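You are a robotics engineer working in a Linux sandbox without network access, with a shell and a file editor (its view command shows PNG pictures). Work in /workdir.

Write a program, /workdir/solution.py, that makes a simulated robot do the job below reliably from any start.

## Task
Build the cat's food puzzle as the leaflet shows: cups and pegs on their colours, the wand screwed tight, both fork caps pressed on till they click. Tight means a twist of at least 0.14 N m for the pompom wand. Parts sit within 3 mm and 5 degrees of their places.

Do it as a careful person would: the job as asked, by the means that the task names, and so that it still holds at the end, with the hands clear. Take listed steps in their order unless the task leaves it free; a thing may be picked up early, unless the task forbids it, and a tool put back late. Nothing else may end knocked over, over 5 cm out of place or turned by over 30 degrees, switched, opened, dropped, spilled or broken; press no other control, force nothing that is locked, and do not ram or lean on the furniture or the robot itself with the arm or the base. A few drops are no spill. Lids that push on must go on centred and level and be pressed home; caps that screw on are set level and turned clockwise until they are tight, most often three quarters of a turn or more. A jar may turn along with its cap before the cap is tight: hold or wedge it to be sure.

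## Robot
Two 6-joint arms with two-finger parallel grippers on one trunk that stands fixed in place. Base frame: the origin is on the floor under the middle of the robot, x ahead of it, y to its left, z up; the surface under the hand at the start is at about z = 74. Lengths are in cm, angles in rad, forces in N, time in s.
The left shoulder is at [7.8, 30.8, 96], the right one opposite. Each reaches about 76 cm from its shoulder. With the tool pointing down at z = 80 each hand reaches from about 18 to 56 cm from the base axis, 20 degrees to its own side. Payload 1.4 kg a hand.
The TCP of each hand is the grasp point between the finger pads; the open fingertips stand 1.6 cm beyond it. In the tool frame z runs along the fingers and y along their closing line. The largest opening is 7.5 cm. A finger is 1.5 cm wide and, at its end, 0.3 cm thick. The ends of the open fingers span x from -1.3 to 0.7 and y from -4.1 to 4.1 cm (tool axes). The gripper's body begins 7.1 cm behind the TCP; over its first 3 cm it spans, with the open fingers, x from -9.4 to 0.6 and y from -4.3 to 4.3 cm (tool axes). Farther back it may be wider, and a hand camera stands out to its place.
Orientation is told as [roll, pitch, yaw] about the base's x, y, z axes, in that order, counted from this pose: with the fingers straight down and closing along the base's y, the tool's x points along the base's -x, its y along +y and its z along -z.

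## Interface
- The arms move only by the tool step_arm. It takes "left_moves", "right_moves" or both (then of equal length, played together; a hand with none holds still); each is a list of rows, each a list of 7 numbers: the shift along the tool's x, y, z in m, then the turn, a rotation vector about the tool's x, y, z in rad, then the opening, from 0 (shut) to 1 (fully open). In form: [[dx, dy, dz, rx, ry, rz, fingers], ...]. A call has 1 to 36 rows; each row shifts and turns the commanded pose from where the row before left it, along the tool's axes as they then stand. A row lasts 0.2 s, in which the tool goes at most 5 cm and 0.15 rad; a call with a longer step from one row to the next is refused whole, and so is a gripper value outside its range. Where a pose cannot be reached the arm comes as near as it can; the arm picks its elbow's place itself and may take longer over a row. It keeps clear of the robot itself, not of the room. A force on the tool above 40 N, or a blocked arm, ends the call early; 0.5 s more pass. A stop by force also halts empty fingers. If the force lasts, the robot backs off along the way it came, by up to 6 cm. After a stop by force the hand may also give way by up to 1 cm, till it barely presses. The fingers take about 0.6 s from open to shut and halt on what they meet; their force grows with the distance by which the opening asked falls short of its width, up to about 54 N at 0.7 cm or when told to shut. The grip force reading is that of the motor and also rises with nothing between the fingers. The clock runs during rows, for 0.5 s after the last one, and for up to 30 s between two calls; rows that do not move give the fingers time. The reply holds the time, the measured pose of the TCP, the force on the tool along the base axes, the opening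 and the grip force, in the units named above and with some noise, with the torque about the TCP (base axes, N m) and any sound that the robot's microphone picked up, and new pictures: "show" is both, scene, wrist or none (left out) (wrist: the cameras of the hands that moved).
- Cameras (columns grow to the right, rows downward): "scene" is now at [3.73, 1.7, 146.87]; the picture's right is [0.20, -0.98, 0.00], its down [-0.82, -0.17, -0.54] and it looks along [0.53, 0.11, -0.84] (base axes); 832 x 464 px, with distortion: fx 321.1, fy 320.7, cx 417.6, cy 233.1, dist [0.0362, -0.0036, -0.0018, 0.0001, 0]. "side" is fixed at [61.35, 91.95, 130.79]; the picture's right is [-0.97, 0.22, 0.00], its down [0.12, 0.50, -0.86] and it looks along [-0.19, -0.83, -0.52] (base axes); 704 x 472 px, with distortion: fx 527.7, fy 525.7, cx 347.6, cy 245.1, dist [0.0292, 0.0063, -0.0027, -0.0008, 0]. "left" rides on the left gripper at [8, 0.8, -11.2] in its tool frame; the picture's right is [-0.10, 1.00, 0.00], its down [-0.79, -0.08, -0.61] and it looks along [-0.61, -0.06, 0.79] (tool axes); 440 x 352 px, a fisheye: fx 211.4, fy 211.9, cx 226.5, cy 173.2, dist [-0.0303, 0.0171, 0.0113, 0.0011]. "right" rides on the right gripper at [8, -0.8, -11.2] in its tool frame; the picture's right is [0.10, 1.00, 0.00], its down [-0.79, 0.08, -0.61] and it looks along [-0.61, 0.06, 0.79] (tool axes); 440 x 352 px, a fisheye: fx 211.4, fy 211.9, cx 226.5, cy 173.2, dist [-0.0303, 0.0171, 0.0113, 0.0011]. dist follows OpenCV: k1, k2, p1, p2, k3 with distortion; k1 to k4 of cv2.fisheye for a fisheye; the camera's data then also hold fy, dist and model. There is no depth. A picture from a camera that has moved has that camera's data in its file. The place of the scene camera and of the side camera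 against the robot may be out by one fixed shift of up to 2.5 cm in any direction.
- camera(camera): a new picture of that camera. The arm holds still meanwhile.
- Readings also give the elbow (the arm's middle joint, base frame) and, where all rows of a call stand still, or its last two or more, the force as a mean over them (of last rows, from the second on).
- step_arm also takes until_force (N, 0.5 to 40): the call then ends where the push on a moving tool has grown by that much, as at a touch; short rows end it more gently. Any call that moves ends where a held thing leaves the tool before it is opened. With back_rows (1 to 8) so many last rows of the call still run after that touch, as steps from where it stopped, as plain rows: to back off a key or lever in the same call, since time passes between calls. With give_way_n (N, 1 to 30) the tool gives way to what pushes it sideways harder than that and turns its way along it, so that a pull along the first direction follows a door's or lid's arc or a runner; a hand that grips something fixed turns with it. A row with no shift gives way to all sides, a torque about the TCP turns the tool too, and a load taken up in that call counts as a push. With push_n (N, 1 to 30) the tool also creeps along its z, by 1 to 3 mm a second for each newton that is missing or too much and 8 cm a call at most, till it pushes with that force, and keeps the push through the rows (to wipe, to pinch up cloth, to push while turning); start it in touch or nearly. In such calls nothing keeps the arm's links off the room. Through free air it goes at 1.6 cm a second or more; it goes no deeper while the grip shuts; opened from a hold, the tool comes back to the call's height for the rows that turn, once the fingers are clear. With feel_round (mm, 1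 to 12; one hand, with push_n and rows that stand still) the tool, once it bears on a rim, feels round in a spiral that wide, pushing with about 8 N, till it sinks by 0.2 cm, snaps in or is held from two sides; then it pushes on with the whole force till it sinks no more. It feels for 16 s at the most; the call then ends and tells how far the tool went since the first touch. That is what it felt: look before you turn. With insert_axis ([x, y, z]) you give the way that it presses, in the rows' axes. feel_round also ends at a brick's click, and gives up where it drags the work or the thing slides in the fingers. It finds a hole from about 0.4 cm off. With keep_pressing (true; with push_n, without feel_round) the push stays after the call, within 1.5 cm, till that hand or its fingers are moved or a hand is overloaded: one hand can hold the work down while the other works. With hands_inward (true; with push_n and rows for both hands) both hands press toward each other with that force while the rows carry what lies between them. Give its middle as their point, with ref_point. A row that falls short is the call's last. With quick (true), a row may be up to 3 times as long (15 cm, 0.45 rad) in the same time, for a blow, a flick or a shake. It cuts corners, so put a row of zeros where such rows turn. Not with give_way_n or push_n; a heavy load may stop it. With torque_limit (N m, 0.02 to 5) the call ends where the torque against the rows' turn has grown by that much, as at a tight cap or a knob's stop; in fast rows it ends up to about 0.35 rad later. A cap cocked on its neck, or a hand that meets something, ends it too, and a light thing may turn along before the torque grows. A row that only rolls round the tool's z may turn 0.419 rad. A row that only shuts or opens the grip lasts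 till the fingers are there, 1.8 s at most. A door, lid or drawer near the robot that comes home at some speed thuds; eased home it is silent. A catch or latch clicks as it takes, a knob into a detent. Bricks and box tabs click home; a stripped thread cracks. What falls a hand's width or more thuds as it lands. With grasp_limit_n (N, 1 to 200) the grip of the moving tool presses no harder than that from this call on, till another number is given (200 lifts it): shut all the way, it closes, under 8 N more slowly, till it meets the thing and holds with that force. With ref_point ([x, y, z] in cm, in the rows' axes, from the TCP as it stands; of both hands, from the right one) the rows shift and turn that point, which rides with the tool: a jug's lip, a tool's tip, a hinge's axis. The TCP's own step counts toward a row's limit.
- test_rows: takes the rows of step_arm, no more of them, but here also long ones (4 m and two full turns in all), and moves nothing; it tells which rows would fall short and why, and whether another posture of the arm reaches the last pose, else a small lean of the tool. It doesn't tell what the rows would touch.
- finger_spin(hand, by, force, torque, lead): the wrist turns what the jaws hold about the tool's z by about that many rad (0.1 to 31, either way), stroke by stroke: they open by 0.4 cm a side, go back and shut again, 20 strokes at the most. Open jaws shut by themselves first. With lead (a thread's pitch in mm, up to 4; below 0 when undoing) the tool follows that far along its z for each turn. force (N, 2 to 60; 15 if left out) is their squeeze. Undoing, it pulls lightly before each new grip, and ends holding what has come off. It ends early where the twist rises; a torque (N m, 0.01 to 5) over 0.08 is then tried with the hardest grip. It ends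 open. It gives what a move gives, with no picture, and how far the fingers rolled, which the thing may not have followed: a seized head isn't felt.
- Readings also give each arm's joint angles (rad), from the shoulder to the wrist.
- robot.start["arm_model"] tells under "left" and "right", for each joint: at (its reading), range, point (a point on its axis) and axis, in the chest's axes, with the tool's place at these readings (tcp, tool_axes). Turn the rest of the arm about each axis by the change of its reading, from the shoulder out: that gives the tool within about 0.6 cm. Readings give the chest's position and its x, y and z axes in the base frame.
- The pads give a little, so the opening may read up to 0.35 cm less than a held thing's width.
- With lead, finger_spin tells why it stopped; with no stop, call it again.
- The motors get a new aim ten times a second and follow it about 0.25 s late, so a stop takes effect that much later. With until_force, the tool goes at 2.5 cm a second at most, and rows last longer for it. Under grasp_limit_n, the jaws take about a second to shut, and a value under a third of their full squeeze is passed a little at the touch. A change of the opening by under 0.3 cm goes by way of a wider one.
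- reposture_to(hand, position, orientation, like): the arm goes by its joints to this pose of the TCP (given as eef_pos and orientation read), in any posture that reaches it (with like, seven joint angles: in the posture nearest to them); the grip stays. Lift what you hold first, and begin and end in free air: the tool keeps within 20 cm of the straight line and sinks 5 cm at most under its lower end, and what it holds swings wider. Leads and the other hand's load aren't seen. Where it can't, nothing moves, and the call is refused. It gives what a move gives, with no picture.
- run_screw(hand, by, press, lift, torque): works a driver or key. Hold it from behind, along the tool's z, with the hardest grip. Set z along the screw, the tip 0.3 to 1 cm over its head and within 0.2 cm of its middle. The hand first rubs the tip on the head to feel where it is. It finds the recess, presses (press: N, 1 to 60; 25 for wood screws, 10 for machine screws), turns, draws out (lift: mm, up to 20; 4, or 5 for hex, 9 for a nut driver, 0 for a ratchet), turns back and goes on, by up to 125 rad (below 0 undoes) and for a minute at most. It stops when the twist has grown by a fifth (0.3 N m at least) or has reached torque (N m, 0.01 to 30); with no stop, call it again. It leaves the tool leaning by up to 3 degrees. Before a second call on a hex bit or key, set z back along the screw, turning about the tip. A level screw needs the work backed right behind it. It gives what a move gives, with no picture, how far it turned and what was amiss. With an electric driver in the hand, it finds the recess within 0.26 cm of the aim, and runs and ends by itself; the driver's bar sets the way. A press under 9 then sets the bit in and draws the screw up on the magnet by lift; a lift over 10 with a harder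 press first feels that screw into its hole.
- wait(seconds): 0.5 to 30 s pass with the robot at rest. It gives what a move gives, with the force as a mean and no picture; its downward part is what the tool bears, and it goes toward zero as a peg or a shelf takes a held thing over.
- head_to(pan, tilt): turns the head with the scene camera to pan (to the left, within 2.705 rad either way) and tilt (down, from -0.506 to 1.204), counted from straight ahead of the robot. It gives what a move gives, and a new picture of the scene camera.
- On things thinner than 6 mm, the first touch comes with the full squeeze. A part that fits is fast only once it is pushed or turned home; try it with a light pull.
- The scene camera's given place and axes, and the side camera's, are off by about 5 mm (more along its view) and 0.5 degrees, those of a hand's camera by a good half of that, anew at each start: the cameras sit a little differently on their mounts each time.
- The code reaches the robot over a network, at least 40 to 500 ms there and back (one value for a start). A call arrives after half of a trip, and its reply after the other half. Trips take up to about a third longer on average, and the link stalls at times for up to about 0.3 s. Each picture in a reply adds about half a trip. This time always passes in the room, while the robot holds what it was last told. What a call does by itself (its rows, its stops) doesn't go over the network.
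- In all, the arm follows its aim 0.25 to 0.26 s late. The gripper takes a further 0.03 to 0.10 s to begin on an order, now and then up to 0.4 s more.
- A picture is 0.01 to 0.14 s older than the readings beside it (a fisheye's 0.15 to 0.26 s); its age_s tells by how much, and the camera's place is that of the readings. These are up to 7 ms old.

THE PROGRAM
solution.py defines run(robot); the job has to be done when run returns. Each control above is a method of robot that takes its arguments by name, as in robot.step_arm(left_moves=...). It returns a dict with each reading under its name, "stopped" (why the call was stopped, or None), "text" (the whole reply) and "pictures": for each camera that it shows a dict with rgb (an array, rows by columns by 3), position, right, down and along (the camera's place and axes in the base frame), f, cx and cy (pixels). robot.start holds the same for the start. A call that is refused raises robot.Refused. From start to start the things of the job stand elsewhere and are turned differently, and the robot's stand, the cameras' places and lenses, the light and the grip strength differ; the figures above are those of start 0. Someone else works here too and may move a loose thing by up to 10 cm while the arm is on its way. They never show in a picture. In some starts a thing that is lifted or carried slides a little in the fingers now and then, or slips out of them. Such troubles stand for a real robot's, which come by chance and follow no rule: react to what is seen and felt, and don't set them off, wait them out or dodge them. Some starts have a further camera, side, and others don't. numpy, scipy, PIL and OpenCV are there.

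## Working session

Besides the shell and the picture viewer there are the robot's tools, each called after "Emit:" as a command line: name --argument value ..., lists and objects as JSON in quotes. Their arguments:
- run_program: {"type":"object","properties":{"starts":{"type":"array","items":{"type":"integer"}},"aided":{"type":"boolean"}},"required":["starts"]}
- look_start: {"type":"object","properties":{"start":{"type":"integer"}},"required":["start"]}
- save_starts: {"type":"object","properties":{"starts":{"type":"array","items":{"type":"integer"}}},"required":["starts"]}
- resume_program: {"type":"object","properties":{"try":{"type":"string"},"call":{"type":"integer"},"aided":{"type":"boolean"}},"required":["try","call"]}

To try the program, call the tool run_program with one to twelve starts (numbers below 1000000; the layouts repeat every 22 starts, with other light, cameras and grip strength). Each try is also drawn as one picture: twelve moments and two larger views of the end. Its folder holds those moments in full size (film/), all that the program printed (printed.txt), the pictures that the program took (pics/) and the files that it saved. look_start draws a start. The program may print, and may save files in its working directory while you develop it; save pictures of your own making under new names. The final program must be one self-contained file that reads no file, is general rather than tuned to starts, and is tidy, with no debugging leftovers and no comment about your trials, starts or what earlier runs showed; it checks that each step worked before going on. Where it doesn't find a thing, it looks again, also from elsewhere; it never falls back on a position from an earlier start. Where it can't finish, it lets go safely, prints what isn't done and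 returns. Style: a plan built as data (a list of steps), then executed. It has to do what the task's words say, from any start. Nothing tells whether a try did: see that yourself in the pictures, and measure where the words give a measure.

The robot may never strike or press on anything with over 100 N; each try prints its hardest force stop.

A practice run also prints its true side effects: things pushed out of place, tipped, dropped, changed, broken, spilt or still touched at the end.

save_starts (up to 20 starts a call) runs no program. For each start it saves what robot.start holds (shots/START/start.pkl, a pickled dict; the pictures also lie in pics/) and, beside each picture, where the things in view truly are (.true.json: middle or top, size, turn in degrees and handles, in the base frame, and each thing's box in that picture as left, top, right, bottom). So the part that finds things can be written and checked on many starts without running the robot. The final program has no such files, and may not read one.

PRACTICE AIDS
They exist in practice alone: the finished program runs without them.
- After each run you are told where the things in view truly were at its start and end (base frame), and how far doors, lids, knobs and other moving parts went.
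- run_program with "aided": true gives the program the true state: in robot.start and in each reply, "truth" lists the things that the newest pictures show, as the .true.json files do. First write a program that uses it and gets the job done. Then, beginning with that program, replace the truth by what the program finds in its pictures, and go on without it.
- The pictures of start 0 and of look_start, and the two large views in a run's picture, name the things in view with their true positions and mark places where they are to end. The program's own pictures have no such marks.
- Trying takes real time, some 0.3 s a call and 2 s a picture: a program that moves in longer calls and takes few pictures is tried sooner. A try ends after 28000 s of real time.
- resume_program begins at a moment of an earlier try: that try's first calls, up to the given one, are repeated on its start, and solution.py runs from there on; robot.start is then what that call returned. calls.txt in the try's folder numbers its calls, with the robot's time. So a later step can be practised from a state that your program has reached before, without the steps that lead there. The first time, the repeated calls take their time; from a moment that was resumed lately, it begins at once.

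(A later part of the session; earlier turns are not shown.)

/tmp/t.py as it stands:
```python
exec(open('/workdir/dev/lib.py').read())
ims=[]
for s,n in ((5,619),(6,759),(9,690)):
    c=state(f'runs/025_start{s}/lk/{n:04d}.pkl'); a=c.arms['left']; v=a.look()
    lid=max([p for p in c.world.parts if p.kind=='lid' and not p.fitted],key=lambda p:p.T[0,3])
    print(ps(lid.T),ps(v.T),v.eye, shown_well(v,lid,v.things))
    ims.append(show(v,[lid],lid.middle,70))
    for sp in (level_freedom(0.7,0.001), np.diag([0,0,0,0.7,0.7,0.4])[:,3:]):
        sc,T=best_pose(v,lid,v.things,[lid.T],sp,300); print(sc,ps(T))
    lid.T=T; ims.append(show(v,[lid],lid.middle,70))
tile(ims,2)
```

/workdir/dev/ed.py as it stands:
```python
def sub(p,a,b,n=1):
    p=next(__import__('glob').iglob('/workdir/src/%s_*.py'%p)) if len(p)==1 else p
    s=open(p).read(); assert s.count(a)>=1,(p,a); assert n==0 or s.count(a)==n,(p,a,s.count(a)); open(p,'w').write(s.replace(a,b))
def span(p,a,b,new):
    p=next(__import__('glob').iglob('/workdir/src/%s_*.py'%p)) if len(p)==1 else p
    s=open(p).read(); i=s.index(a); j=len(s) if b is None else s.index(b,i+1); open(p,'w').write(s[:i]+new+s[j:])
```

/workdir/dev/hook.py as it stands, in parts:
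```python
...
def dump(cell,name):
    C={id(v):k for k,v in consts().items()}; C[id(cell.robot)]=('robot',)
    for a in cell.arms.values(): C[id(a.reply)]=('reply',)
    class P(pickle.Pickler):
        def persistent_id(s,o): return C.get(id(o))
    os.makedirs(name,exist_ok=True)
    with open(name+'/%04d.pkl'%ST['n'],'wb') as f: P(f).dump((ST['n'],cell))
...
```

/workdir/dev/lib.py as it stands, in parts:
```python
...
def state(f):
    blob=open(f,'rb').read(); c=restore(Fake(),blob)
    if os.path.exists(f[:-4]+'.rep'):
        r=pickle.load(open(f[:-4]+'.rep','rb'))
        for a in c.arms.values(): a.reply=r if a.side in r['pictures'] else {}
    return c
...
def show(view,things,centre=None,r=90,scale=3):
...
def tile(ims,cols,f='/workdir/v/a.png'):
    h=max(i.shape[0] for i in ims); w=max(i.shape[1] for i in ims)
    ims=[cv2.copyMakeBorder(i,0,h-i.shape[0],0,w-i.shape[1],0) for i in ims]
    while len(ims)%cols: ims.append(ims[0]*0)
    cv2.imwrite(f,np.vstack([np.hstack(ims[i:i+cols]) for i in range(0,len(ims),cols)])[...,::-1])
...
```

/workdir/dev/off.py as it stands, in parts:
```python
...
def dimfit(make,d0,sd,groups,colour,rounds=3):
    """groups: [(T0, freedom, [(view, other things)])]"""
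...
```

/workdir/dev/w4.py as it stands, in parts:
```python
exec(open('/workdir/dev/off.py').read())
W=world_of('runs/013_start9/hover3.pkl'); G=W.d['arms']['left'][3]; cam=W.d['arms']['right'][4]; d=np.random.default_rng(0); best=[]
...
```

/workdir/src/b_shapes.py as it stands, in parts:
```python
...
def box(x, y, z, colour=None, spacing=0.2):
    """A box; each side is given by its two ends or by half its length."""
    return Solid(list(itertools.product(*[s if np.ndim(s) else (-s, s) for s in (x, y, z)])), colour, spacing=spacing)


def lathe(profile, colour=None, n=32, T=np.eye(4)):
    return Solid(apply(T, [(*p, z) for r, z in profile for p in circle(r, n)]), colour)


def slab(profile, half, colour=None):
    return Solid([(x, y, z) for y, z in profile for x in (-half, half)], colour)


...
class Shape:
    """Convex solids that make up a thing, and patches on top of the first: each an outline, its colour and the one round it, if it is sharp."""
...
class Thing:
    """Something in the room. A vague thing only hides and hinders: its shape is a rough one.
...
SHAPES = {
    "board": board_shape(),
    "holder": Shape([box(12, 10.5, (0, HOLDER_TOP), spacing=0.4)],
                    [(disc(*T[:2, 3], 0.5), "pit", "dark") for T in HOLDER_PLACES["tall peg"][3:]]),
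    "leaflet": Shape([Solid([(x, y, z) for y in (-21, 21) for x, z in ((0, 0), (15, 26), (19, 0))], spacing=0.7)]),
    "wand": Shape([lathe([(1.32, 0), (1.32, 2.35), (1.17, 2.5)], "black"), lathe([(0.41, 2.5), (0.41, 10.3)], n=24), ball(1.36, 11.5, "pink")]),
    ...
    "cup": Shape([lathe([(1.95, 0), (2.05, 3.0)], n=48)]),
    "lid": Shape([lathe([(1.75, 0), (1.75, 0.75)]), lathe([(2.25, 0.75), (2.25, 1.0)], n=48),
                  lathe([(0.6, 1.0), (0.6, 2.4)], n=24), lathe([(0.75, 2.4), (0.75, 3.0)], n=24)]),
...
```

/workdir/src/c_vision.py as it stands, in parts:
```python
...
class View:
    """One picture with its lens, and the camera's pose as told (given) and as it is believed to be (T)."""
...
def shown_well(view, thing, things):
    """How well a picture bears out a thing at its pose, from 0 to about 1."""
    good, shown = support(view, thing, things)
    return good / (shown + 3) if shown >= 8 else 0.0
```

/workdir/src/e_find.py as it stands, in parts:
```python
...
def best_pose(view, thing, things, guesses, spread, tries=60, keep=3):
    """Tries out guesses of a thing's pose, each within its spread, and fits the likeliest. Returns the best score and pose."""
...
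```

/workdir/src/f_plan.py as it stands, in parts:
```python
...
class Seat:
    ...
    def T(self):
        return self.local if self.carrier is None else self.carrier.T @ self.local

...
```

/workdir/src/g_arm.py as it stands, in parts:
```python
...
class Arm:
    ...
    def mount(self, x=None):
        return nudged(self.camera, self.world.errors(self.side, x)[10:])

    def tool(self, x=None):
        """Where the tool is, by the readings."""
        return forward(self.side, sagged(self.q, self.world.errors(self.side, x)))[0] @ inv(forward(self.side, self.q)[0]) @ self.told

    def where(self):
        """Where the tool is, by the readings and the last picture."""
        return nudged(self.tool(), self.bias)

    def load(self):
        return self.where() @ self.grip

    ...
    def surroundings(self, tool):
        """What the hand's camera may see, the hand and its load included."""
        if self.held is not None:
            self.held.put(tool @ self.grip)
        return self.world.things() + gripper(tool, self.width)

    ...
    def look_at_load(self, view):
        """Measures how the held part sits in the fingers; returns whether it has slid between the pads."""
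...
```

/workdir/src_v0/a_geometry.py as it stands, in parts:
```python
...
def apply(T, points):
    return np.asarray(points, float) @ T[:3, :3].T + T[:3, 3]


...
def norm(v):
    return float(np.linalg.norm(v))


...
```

View /workdir/v/a.png

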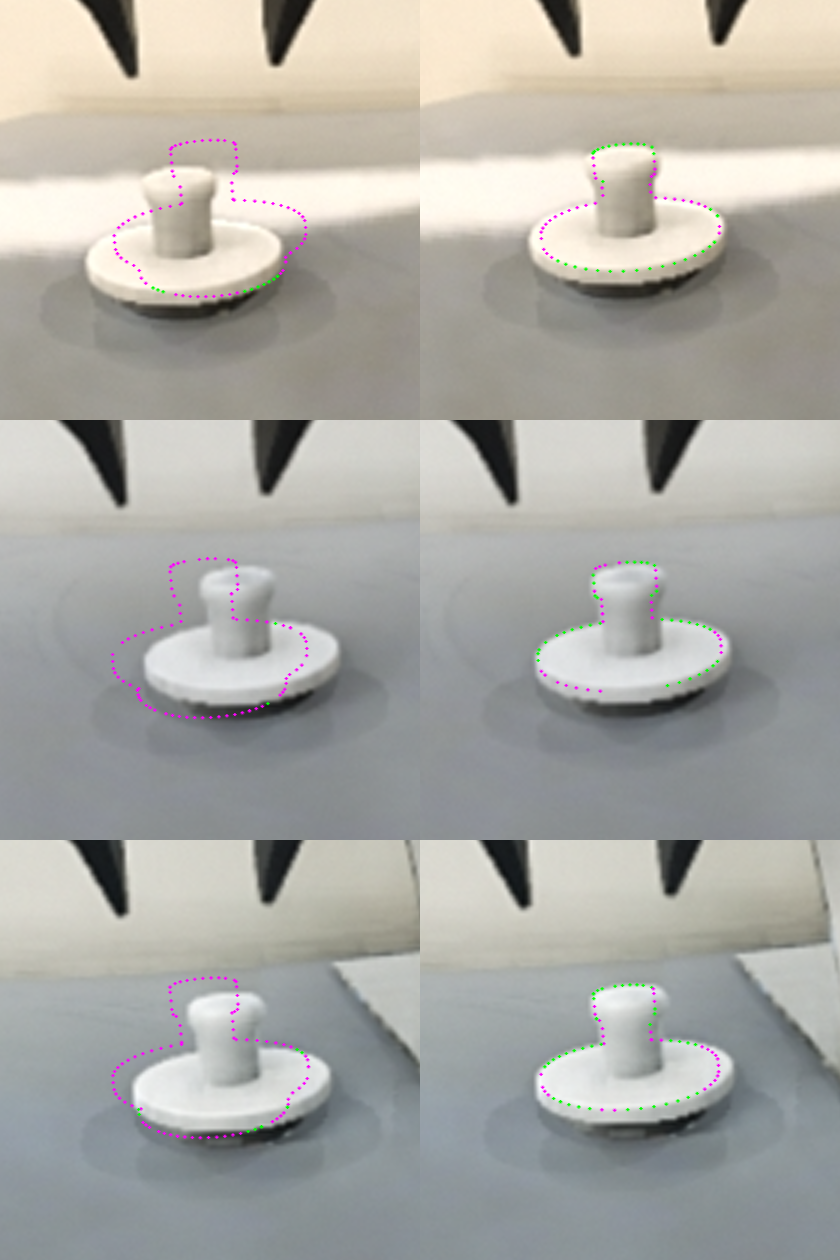

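```bash
cd /workdir; cat > /tmp/e.py <<'E'
exec(open('/workdir/dev/ed.py').read())
sub('b','lathe([(1.75, 0), (1.75, 0.75)])','lathe([(1.75, 0), (1.75, 0.75)], "black")')
E
python3 /tmp/e.py; sed -i 's/show(v,\[lid\],lid.middle,70))$/show(v,[lid],lid.middle,40,8))/; s/; ims.append(show(v,\[lid\],lid.middle,70))/; ims.append(show(v,[lid],lid.middle,40,8))/; s/^    ims.append.*//' /tmp/t.py; sed -i 's/tile(ims,2)/tile(ims,3)/' /tmp/t.py; python3 /tmp/t.py; cat dev/off.py; grep -h -A12 -i '"lid' shots/5/*/*scene.true.json 2>/dev/null | head -30; ls shots/5 shots/5/*|head
```

```text
(67.6 58.4 74.0 y-15 l0) (54.3 53.0 80.0 y111 l88) [54.31 53.03 80.03] 0.0165366319924925
0.2582839839556739 (66.4 58.7 74.0 y-15 l0)
0.49739852759983155 (67.1 58.9 73.5 y-15 l0)
(69.7 50.9 74.0 y-5 l0) (55.9 48.0 80.0 y102 l87) [55.85 48.01 79.98] 0.0881147531173988
0.47249427836819874 (69.5 50.2 74.0 y-5 l0)
0.5583798410233055 (69.9 50.2 73.7 y-5 l0)
(74.8 34.1 74.0 y-8 l0) (60.7 34.0 79.8 y90 l87) [60.72 34.02 79.81] 0.08644303170910088
0.4185547697303482 (73.9 33.7 74.0 y-8 l0)
0.5920880606106315 (74.7 33.6 73.6 y-8 l0)
exec(open('/workdir/dev/base2.py').read())
def world_of(f):
    d=pickle.load(open(f,'rb')); w=World(); w.x,w.cov,w.leaflet.T=d['x'],d['cov'],d['leaf']; w.board.T=w.holder.T=np.eye(4)
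    w.parts=[Thing(k,SHAPES[k],c,T,False,getattr(w,b) if b else None,L) for k,c,T,b,L in d['parts']]; w.arrange(); w.d=d; return w
def picture(f):
    j=json.load(open(f[:-4]+'.json')); j['rgb']=cv2.imread(f)[...,::-1].copy(); return View(j)
def anchored(W,f,hide=()):
    c='/tmp/anch_'+f.replace('/','_')+'.pkl'
    if os.path.exists(c):
        v=picture(f); v.T,v.tool,v.counts=pickle.load(open(c,'rb')); return v
    v=anchored_(W,f,hide); pickle.dump((v.T,v.tool,v.counts),open(c,'wb')); return v
def anchored_(W,f,hide=()):
    """camera pose of a saved wrist picture, fitted to board and holder"""
    v=picture(f); side='left' if 'left' in f else 'right'; cam=W.d['arms'][side][4]
    told=v.given@inv(cam); q=joints(side,told)[0]; e=W.errors(side); mount=nudged(cam,e[10:])
    x,cov=W.x.copy(),W.cov.copy(); T=forward(side,sagged(q,e))[0]@mount
    v.counts=W.absorb(v,lambda x:T,np.diag([.005]*3+[.2]*3)**2,W.bases,W.things(without=hide),True)
    W.x,W.cov=x,cov; W.arrange(); v.tool=v.T@inv(mount); return v
from scipy.spatial import cKDTree
def dimfit(make,d0,sd,groups,colour,rounds=3):
    """groups: [(T0, freedom, [(view, other things)])]"""
    keys=list(sd); x=np.zeros(len(keys)+sum(g[1].shape[1] for g in groups))
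    def unpack(x):
        d=dict(d0); d.update({k:d0[k]+sd[k]*x[i] for i,k in enumerate(keys)}); i=len(keys); Ts=[]
        for T,F,_ in groups: Ts.append(nudged(T,F@x[i:i+F.shape[1]])); i+=F.shape[1]
        return d,Ts
    for reach in (4,2.5,2)[-rounds:]:
        d,Ts=unpack(x); sh=make(d); obs=[]
        for gi,(g,T) in enumerate(zip(groups,Ts)):
            for v,things in g[2]:
                l=match(v,outline(v,Thing('x',sh,colour,T),things),reach); obs.append((gi,v,l,v.project(apply(T,l.points))[l.found]))
        def res(x):
            d,Ts=unpack(x); sh=make(d); out=[x]
            for gi,v,l,p0 in obs:
                if not len(p0): continue
                P,t,o,_=sh.edges(apply(inv(Ts[gi]),v.eye)); P=apply(Ts[gi],P); px=v.project(P); n=unit((v.project(P+0.02*t@Ts[gi][:3,:3].T)-px)[:,::-1]*[1,-1]); n*=np.sign(np.sum(n*(v.project(P+0.02*o@Ts[gi][:3,:3].T)-px),1))[:,None]
                j=cKDTree(np.c_[px,6*n]).query(np.c_[p0,6*l.normals[l.found]])[1]
                out.append(np.sum((px[j]-l.pixels[l.found])*n[j],1)/0.6)
            return np.concatenate(out)
        f=res(x); J=np.array([(res(x+0.1*e)-f)/0.1 for e in np.eye(len(x))]).T; dx=np.zeros(len(x))
        for _ in range(8):
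            w=1/(1+(f+J@dx)**2); w[:len(x)]=1; H=J.T@(J*w[:,None]); dx=-np.linalg.solve(H,J.T@(w*f))
        x=x+dx; f=f+J@dx
    d,Ts=unpack(x); e=np.sqrt(np.diag(np.linalg.inv(H)))
    print({k:'%.2f+-%.2f'%(d[k],e[i]*sd[k]) for i,k in enumerate(keys)},'rms px %.2f'%(0.6*np.median(abs(f))*1.48))
    return d,Ts
shots/5/start.pkl

shots/5:
pics
start.pkl

shots/5/pics:
000_left.json
000_left.png
000_left.true.json
```

View /workdir/v/a.png

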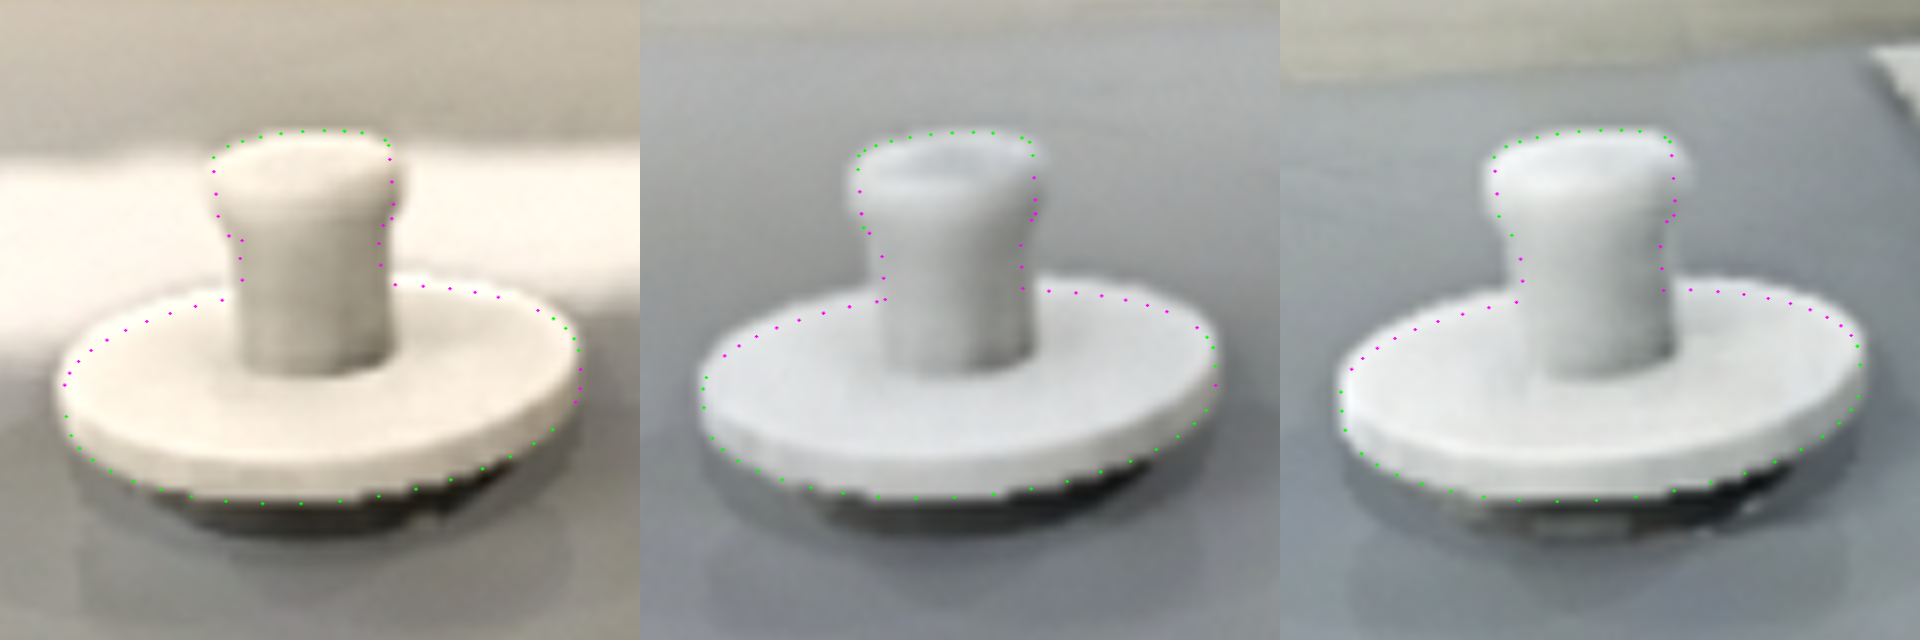

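```bash
cd /workdir; cat > dev/ov.py <<'E'
import sys,glob,cv2,numpy as np
# ov.py cols scale run:start:from[-to][:pattern] ...
ims=[]
for x in sys.argv[3:]:
    r,s,n,*p=x.split(':'); a,b=(n.split('-')+[n])[:2]
    for f in sorted(glob.glob(f'/workdir/runs/0{r}_start{s}/o/*{p[0] if p else ""}*.jpg')):
        if int(a)<=int(f.split('/')[-1][:4])<=int(b) and ('head' not in f or p):
            im=cv2.imread(f); k=float(sys.argv[2])*(540/im.shape[0] if 'head' not in f else 1); ims.append(cv2.resize(im,None,fx=k,fy=k,interpolation=cv2.INTER_AREA))
cols=int(sys.argv[1]); print(len(ims))
h=max(i.shape[0] for i in ims); w=max(i.shape[1] for i in ims)
ims=[cv2.copyMakeBorder(i,0,h-i.shape[0],0,w-i.shape[1],0) for i in ims]
while len(ims)%cols: ims.append(ims[0]*0)
cv2.imwrite('/workdir/v/a.png',np.vstack([np.hstack(ims[i:i+cols]) for i in range(0,len(ims),cols)]))
E
python3 dev/ov.py 4 0.8 25:6:740-757:lid 25:1:1377-1410:lid
```

```text
11
```

View /workdir/v/a.png

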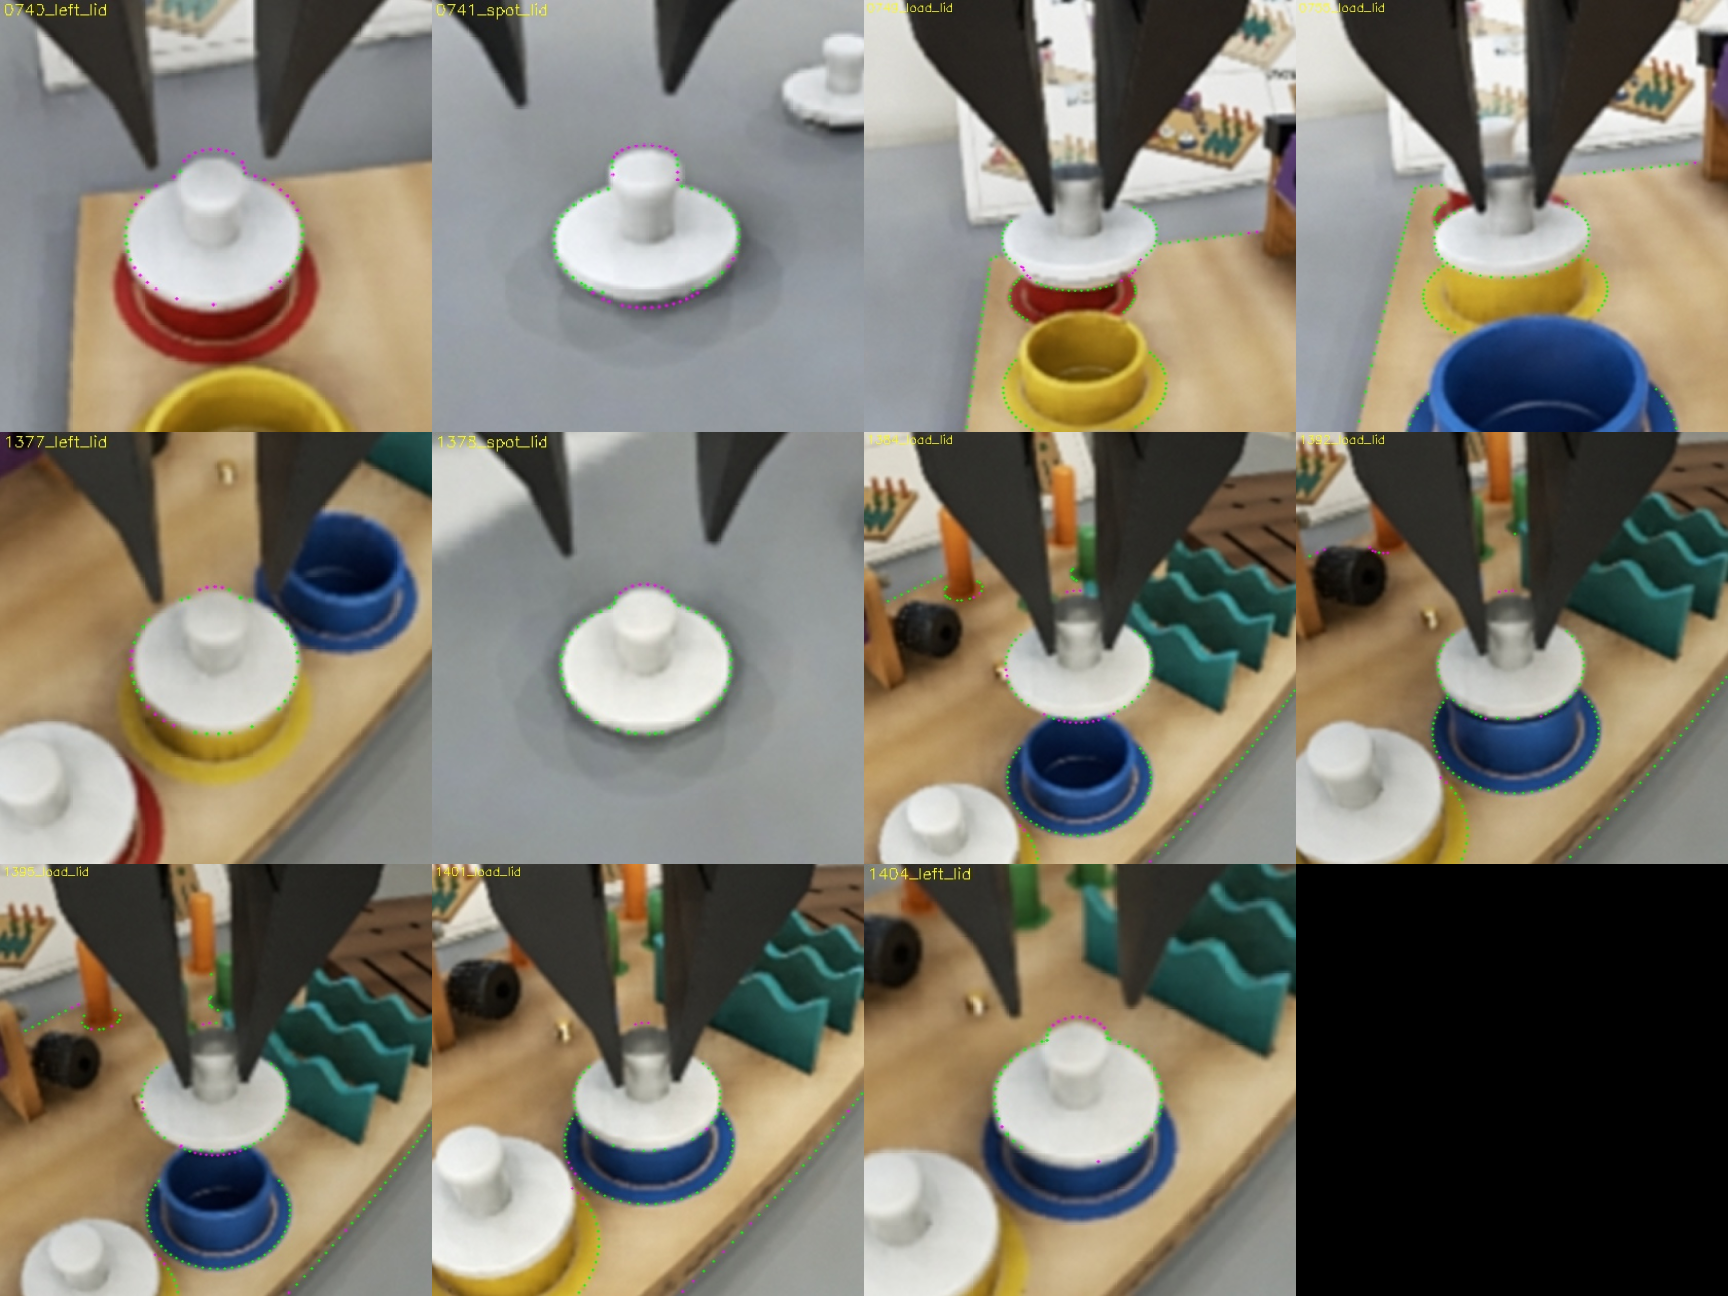

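```bash
cd /workdir; cat > /tmp/e.py <<'E'
exec(open('/workdir/dev/ed.py').read())
sub('b','lathe([(1.75, 0), (1.75, 0.75)], "black")','lathe([(1.75, 0), (1.75, 0.75)])')
E
python3 /tmp/e.py
cat > dev/dims.py <<'E'
exec(open('/workdir/dev/lib.py').read())
src=open('/workdir/dev/off.py').read(); exec(src[src.index('from scipy.spatial import cKD'):])
def seen(f):
    c=state(f); a=[a for a in c.arms.values() if a.reply][0]; v=View(a.reply['pictures'][a.side]); v.tool=a.where(); v.T=v.tool@a.mount(); v.things=a.surroundings(v.tool); return c,a,v
def groups(kind,tag,most=14,runs='025'):
    out=[]; F=sorted(glob.glob(f'/workdir/runs/{runs}*/o/*_{tag}_{kind.replace(" ","_")}.jpg')); np.random.default_rng(1).shuffle(F)
    for f in F:
        g=f.split('/o/')[0]+'/lk/'+os.path.basename(f)[:4]+'.pkl'
        if not os.path.exists(g): continue
        c,a,v=seen(g)
        if tag=='load':
            a.look_at_load(v); p=a.held; R=v.tool[:3,:3]; Fr=block_diag(R*(0.01,.03,.01),R*(.1,.05,.1))
        else:
            p=min([p for p in c.world.parts if p.kind==kind and p.T is not None],key=lambda p:norm(p.middle-v.tool[:3,3])); Fr=np.diag([0,0,.05,.5,.5,.12])[:,2:]
            s,p.T=best_pose(v,p,v.things,[p.T],Fr,300)
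        if shown_well(v,p,v.things)>.45: out.append((p.T,Fr,[(v,[t for t in v.things if t is not p])],p.colour))
        if len(out)>=most: break
    return out
E
cat > /tmp/t.py <<'E'
exec(open('/workdir/dev/dims.py').read())
G=groups('lid','spot',12)+groups('lid','load',8)
for s,n in ((5,623),(6,759),(9,690)):
    c,a,v=seen(f'runs/025_start{s}/lk/{n:04d}.pkl'); lid=max([p for p in c.world.parts if p.kind=='lid' and not p.fitted],key=lambda p:p.T[0,3]); Fr=np.diag([0,0,0,0.7,0.7,0.4])[:,3:]
    G.append((best_pose(v,lid,v.things,[lid.T],Fr,300)[1],Fr,[(v,[t for t in v.things if t is not lid])],'white'))
def make(d): return Shape([lathe([(d['rp']-.2,0),(d['rp'], .3), (d['rp'], d['z1'])]), lathe([(d['r'], d['z1']), (d['r'], d['z2'])], n=48), lathe([(d['rs'], d['z2']), (d['rs'], 2.4)], n=24), lathe([(d['rs'], d['z3']), (d['rk'], d['z4']),(d['rk'], d['h']-.25), (d['rk']-.2, d['h'])], n=24)])
d0=dict(rp=1.75,z1=.7,r=2.25,z2=1.05,rs=.66,z3=2.1,z4=2.5,rk=.8,h=2.95)
d,Ts=dimfit(make,d0,{k:.1 for k in d0},[g[:3] for g in G],'white')
tile([show(g[2][0][0],[Thing('lid',make(d),'white',T)],apply(T,(0,0,1.5)),48,4) for g,T in list(zip(G,Ts))[1::2]+list(zip(G,Ts))[-1:]],4)
E
sed -i 's/getattr(view,.things.,things)),2)/[x for x in getattr(view,"things",things) if x.T is not None and (x is t or x.kind!=t.kind or norm(x.middle-t.middle)>1.5)]),2)/' dev/lib.py; time python3 /tmp/t.py
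```

```text
{'rp': '1.76+-0.03', 'z1': '0.70+-0.02', 'r': '2.24+-0.01', 'z2': '1.04+-0.02', 'rs': '0.70+-0.02', 'z3': '2.16+-0.05', 'z4': '2.67+-0.02', 'rk': '0.90+-0.01', 'h': '2.91+-0.02'} rms px 0.17
real	0m45.615s
user	0m44.392s
sys	0m0.884s
```

View /workdir/v/a.png

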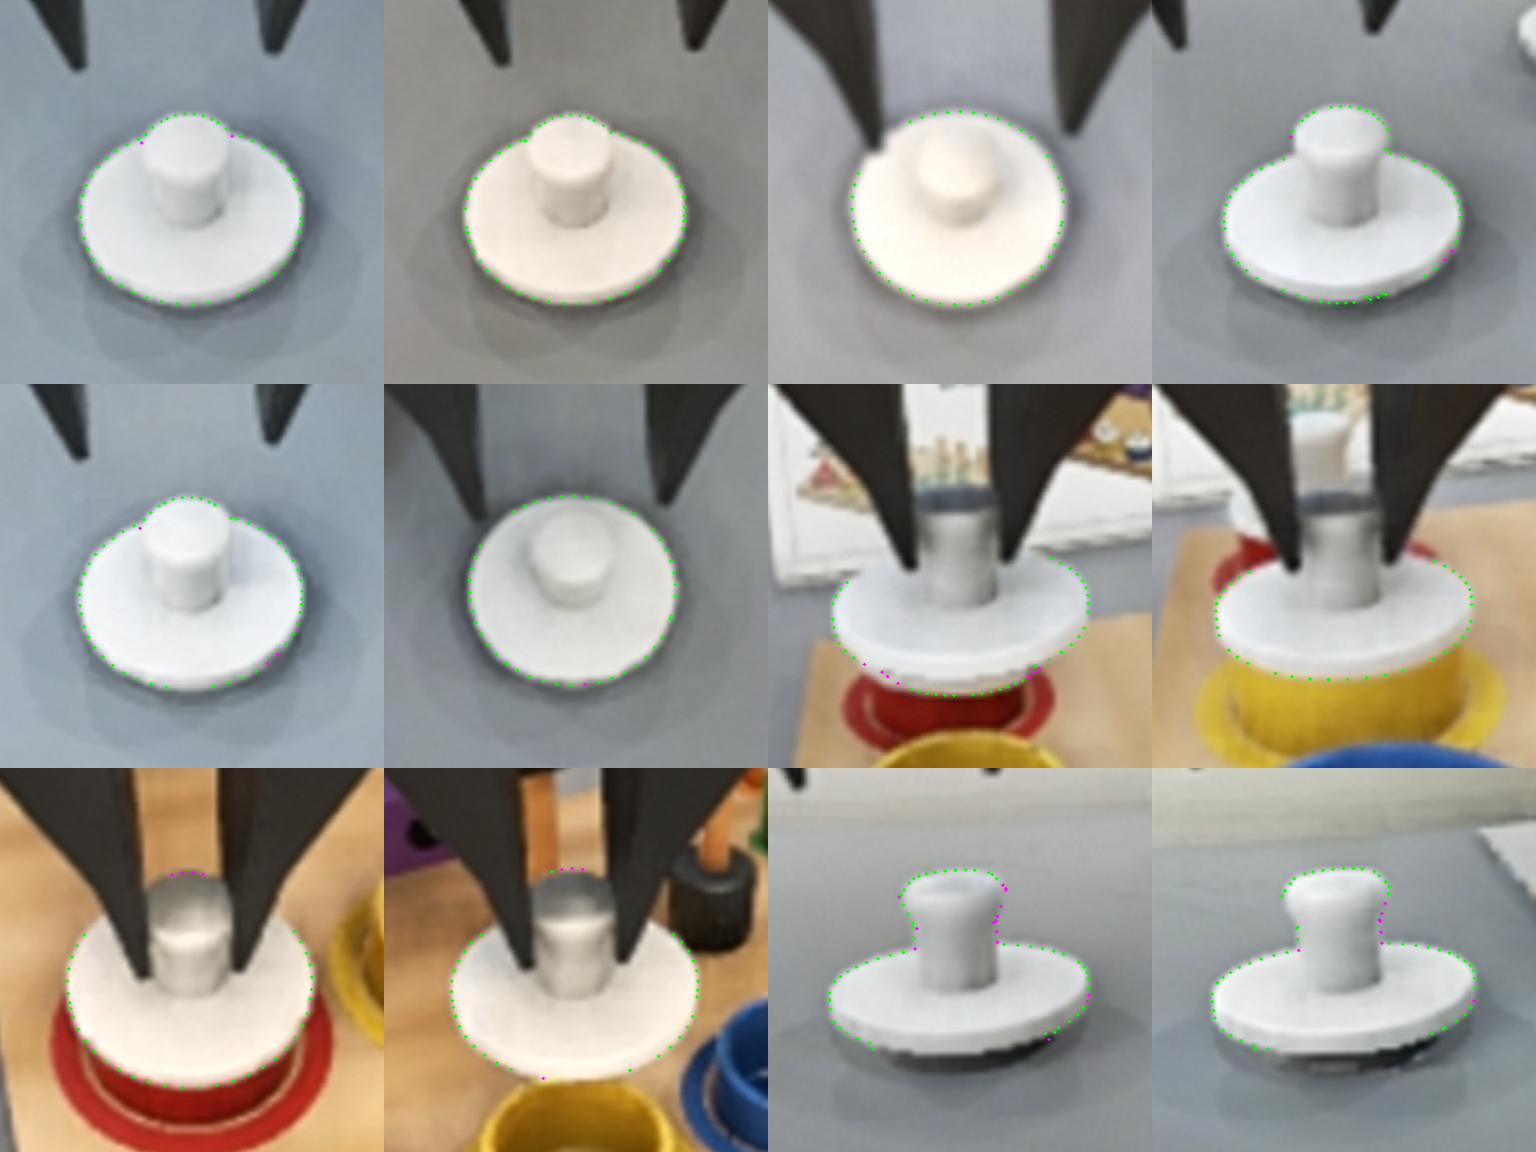

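```bash
cd /workdir; cat > /tmp/e.py <<'E'
exec(open('/workdir/dev/ed.py').read())
span('b','    "lid": Shape(','}\nFINGERS','''    "lid": Shape([lathe([(1.56, 0), (1.76, 0.3), (1.76, 0.7)]), lathe([(2.24, 0.7), (2.24, 1.04)], n=48),
                  lathe([(0.7, 1.04), (0.7, 2.2)], n=24), lathe([(0.7, 2.16), (0.9, 2.67), (0.7, 2.91)], n=24)]),
''')
E
python3 /tmp/e.py
sed -i 's/l=match(v,outline(v,Thing(.x.,sh,colour,T),things),reach)/l=match(v,outline(v,Thing("x",sh,g[3] if len(g)>3 else colour,T),things),reach)/; s/for T,F,_ in groups/for T,F,*_ in groups/' dev/off.py
cat > /tmp/t.py <<'E'
exec(open('/workdir/dev/dims.py').read())
kind=sys.argv[1]
M={'cup':(lambda d:Shape([lathe([(d['r0']-d['c'],0),(d['r0'],d['c']),(d['r1'],d['h']-.08),(d['r1']-.08,d['h'])],n=48)]),dict(r0=1.97,r1=2.05,c=.15,h=3.)),
'short peg':(lambda d:Shape([lathe([(d['r0']-.1,0),(d['r0'],.15),(d['r0'],d['z'])],n=24),lathe([(d['r'],d['z']),(d['r'],d['h']-d['c']),(d['rt'],d['h'])])]),dict(r0=.45,z=1.1,r=.8,h=4.5,c=.4,rt=.45)),
'fence':(lambda d:Shape([box(d['t'],d['w'],(0,d['z']))]+[slab([(max(y-1.4,-d['w']),d['z']),(min(y+1.4,d['w']),d['z']),(y,d['h'])],d['t']) for y in (-d['w'],-1.4,1.4,d['w'])]),dict(t=.3,w=4.2,z=3.7,h=4.4)),
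'fork':(lambda d:Shape([box(d['t'],d['w'],(0,d['z']))]+[slab([(s*d['w'],5),(s*d['w'],d['h']),(s*d['a'],d['h']),(s*d['b'],7),(s*d['b'],5)],d['t']) for s in(-1,1)]),dict(t=.5,w=1.8,z=5.55,h=7.4,a=.85,b=.45)),
'cap':(lambda d:Shape([box(d['t'],d['w'],(0,d['h']))]),dict(t=.8,w=2.1,h=1.4))}
M['tall peg']=(M['short peg'][0],dict(M['short peg'][1],h=6.8))
make,d0=M[kind]
G=groups(kind,'spot',10)+groups(kind,'load',12)
d,Ts=dimfit(make,d0,{k:.08 for k in d0},G,None); print(kind,len(G))
pickle.dump([show(g[2][0][0],[Thing(kind,make(d),g[3],T)],apply(T,SHAPES[kind].middle),60,3) for g,T in list(zip(G,Ts))[::4][:5]],open('/tmp/d_%s.pkl'%kind,'wb'))
E
(for k in cup "short peg" fence; do python3 /tmp/t.py "$k"; done) & (for k in "tall peg" fork cap; do python3 /tmp/t.py "$k"; done); wait
python3 -c "
exec(open('/workdir/dev/lib.py').read())
tile([i for k in ('cup','short peg','fence','fork','cap') for i in (pickle.load(open('/tmp/d_%s.pkl'%k,'rb'))*2)[1:5]],5)"
```

```text
{'r0': '2.01+-0.01', 'r1': '2.05+-0.01', 'c': '0.22+-0.03', 'h': '2.98+-0.03'} rms px 0.33
cup 22
{'r0': '0.46+-0.01', 'z': '1.25+-0.02', 'r': '0.78+-0.00', 'h': '6.66+-0.02', 'c': '0.26+-0.02', 'rt': '0.57+-0.02'} rms px 0.25
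tall peg 22
{'t': '0.50+-0.00', 'w': '1.78+-0.01', 'z': '5.55+-0.02', 'h': '7.35+-0.02', 'a': '0.65+-0.02', 'b': '0.49+-0.01'} rms px 0.29
fork 22
{'r0': '0.47+-0.00', 'z': '1.28+-0.01', 'r': '0.77+-0.00', 'h': '4.47+-0.01', 'c': '0.26+-0.02', 'rt': '0.51+-0.03'} rms px 0.25
short peg 22
{'t': '0.78+-0.01', 'w': '2.07+-0.01', 'h': '1.50+-0.01'} rms px 0.16
cap 20
{'t': '0.29+-0.00', 'w': '4.16+-0.03', 'z': '3.74+-0.05', 'h': '4.39+-0.04'} rms px 0.24
fence 22
```

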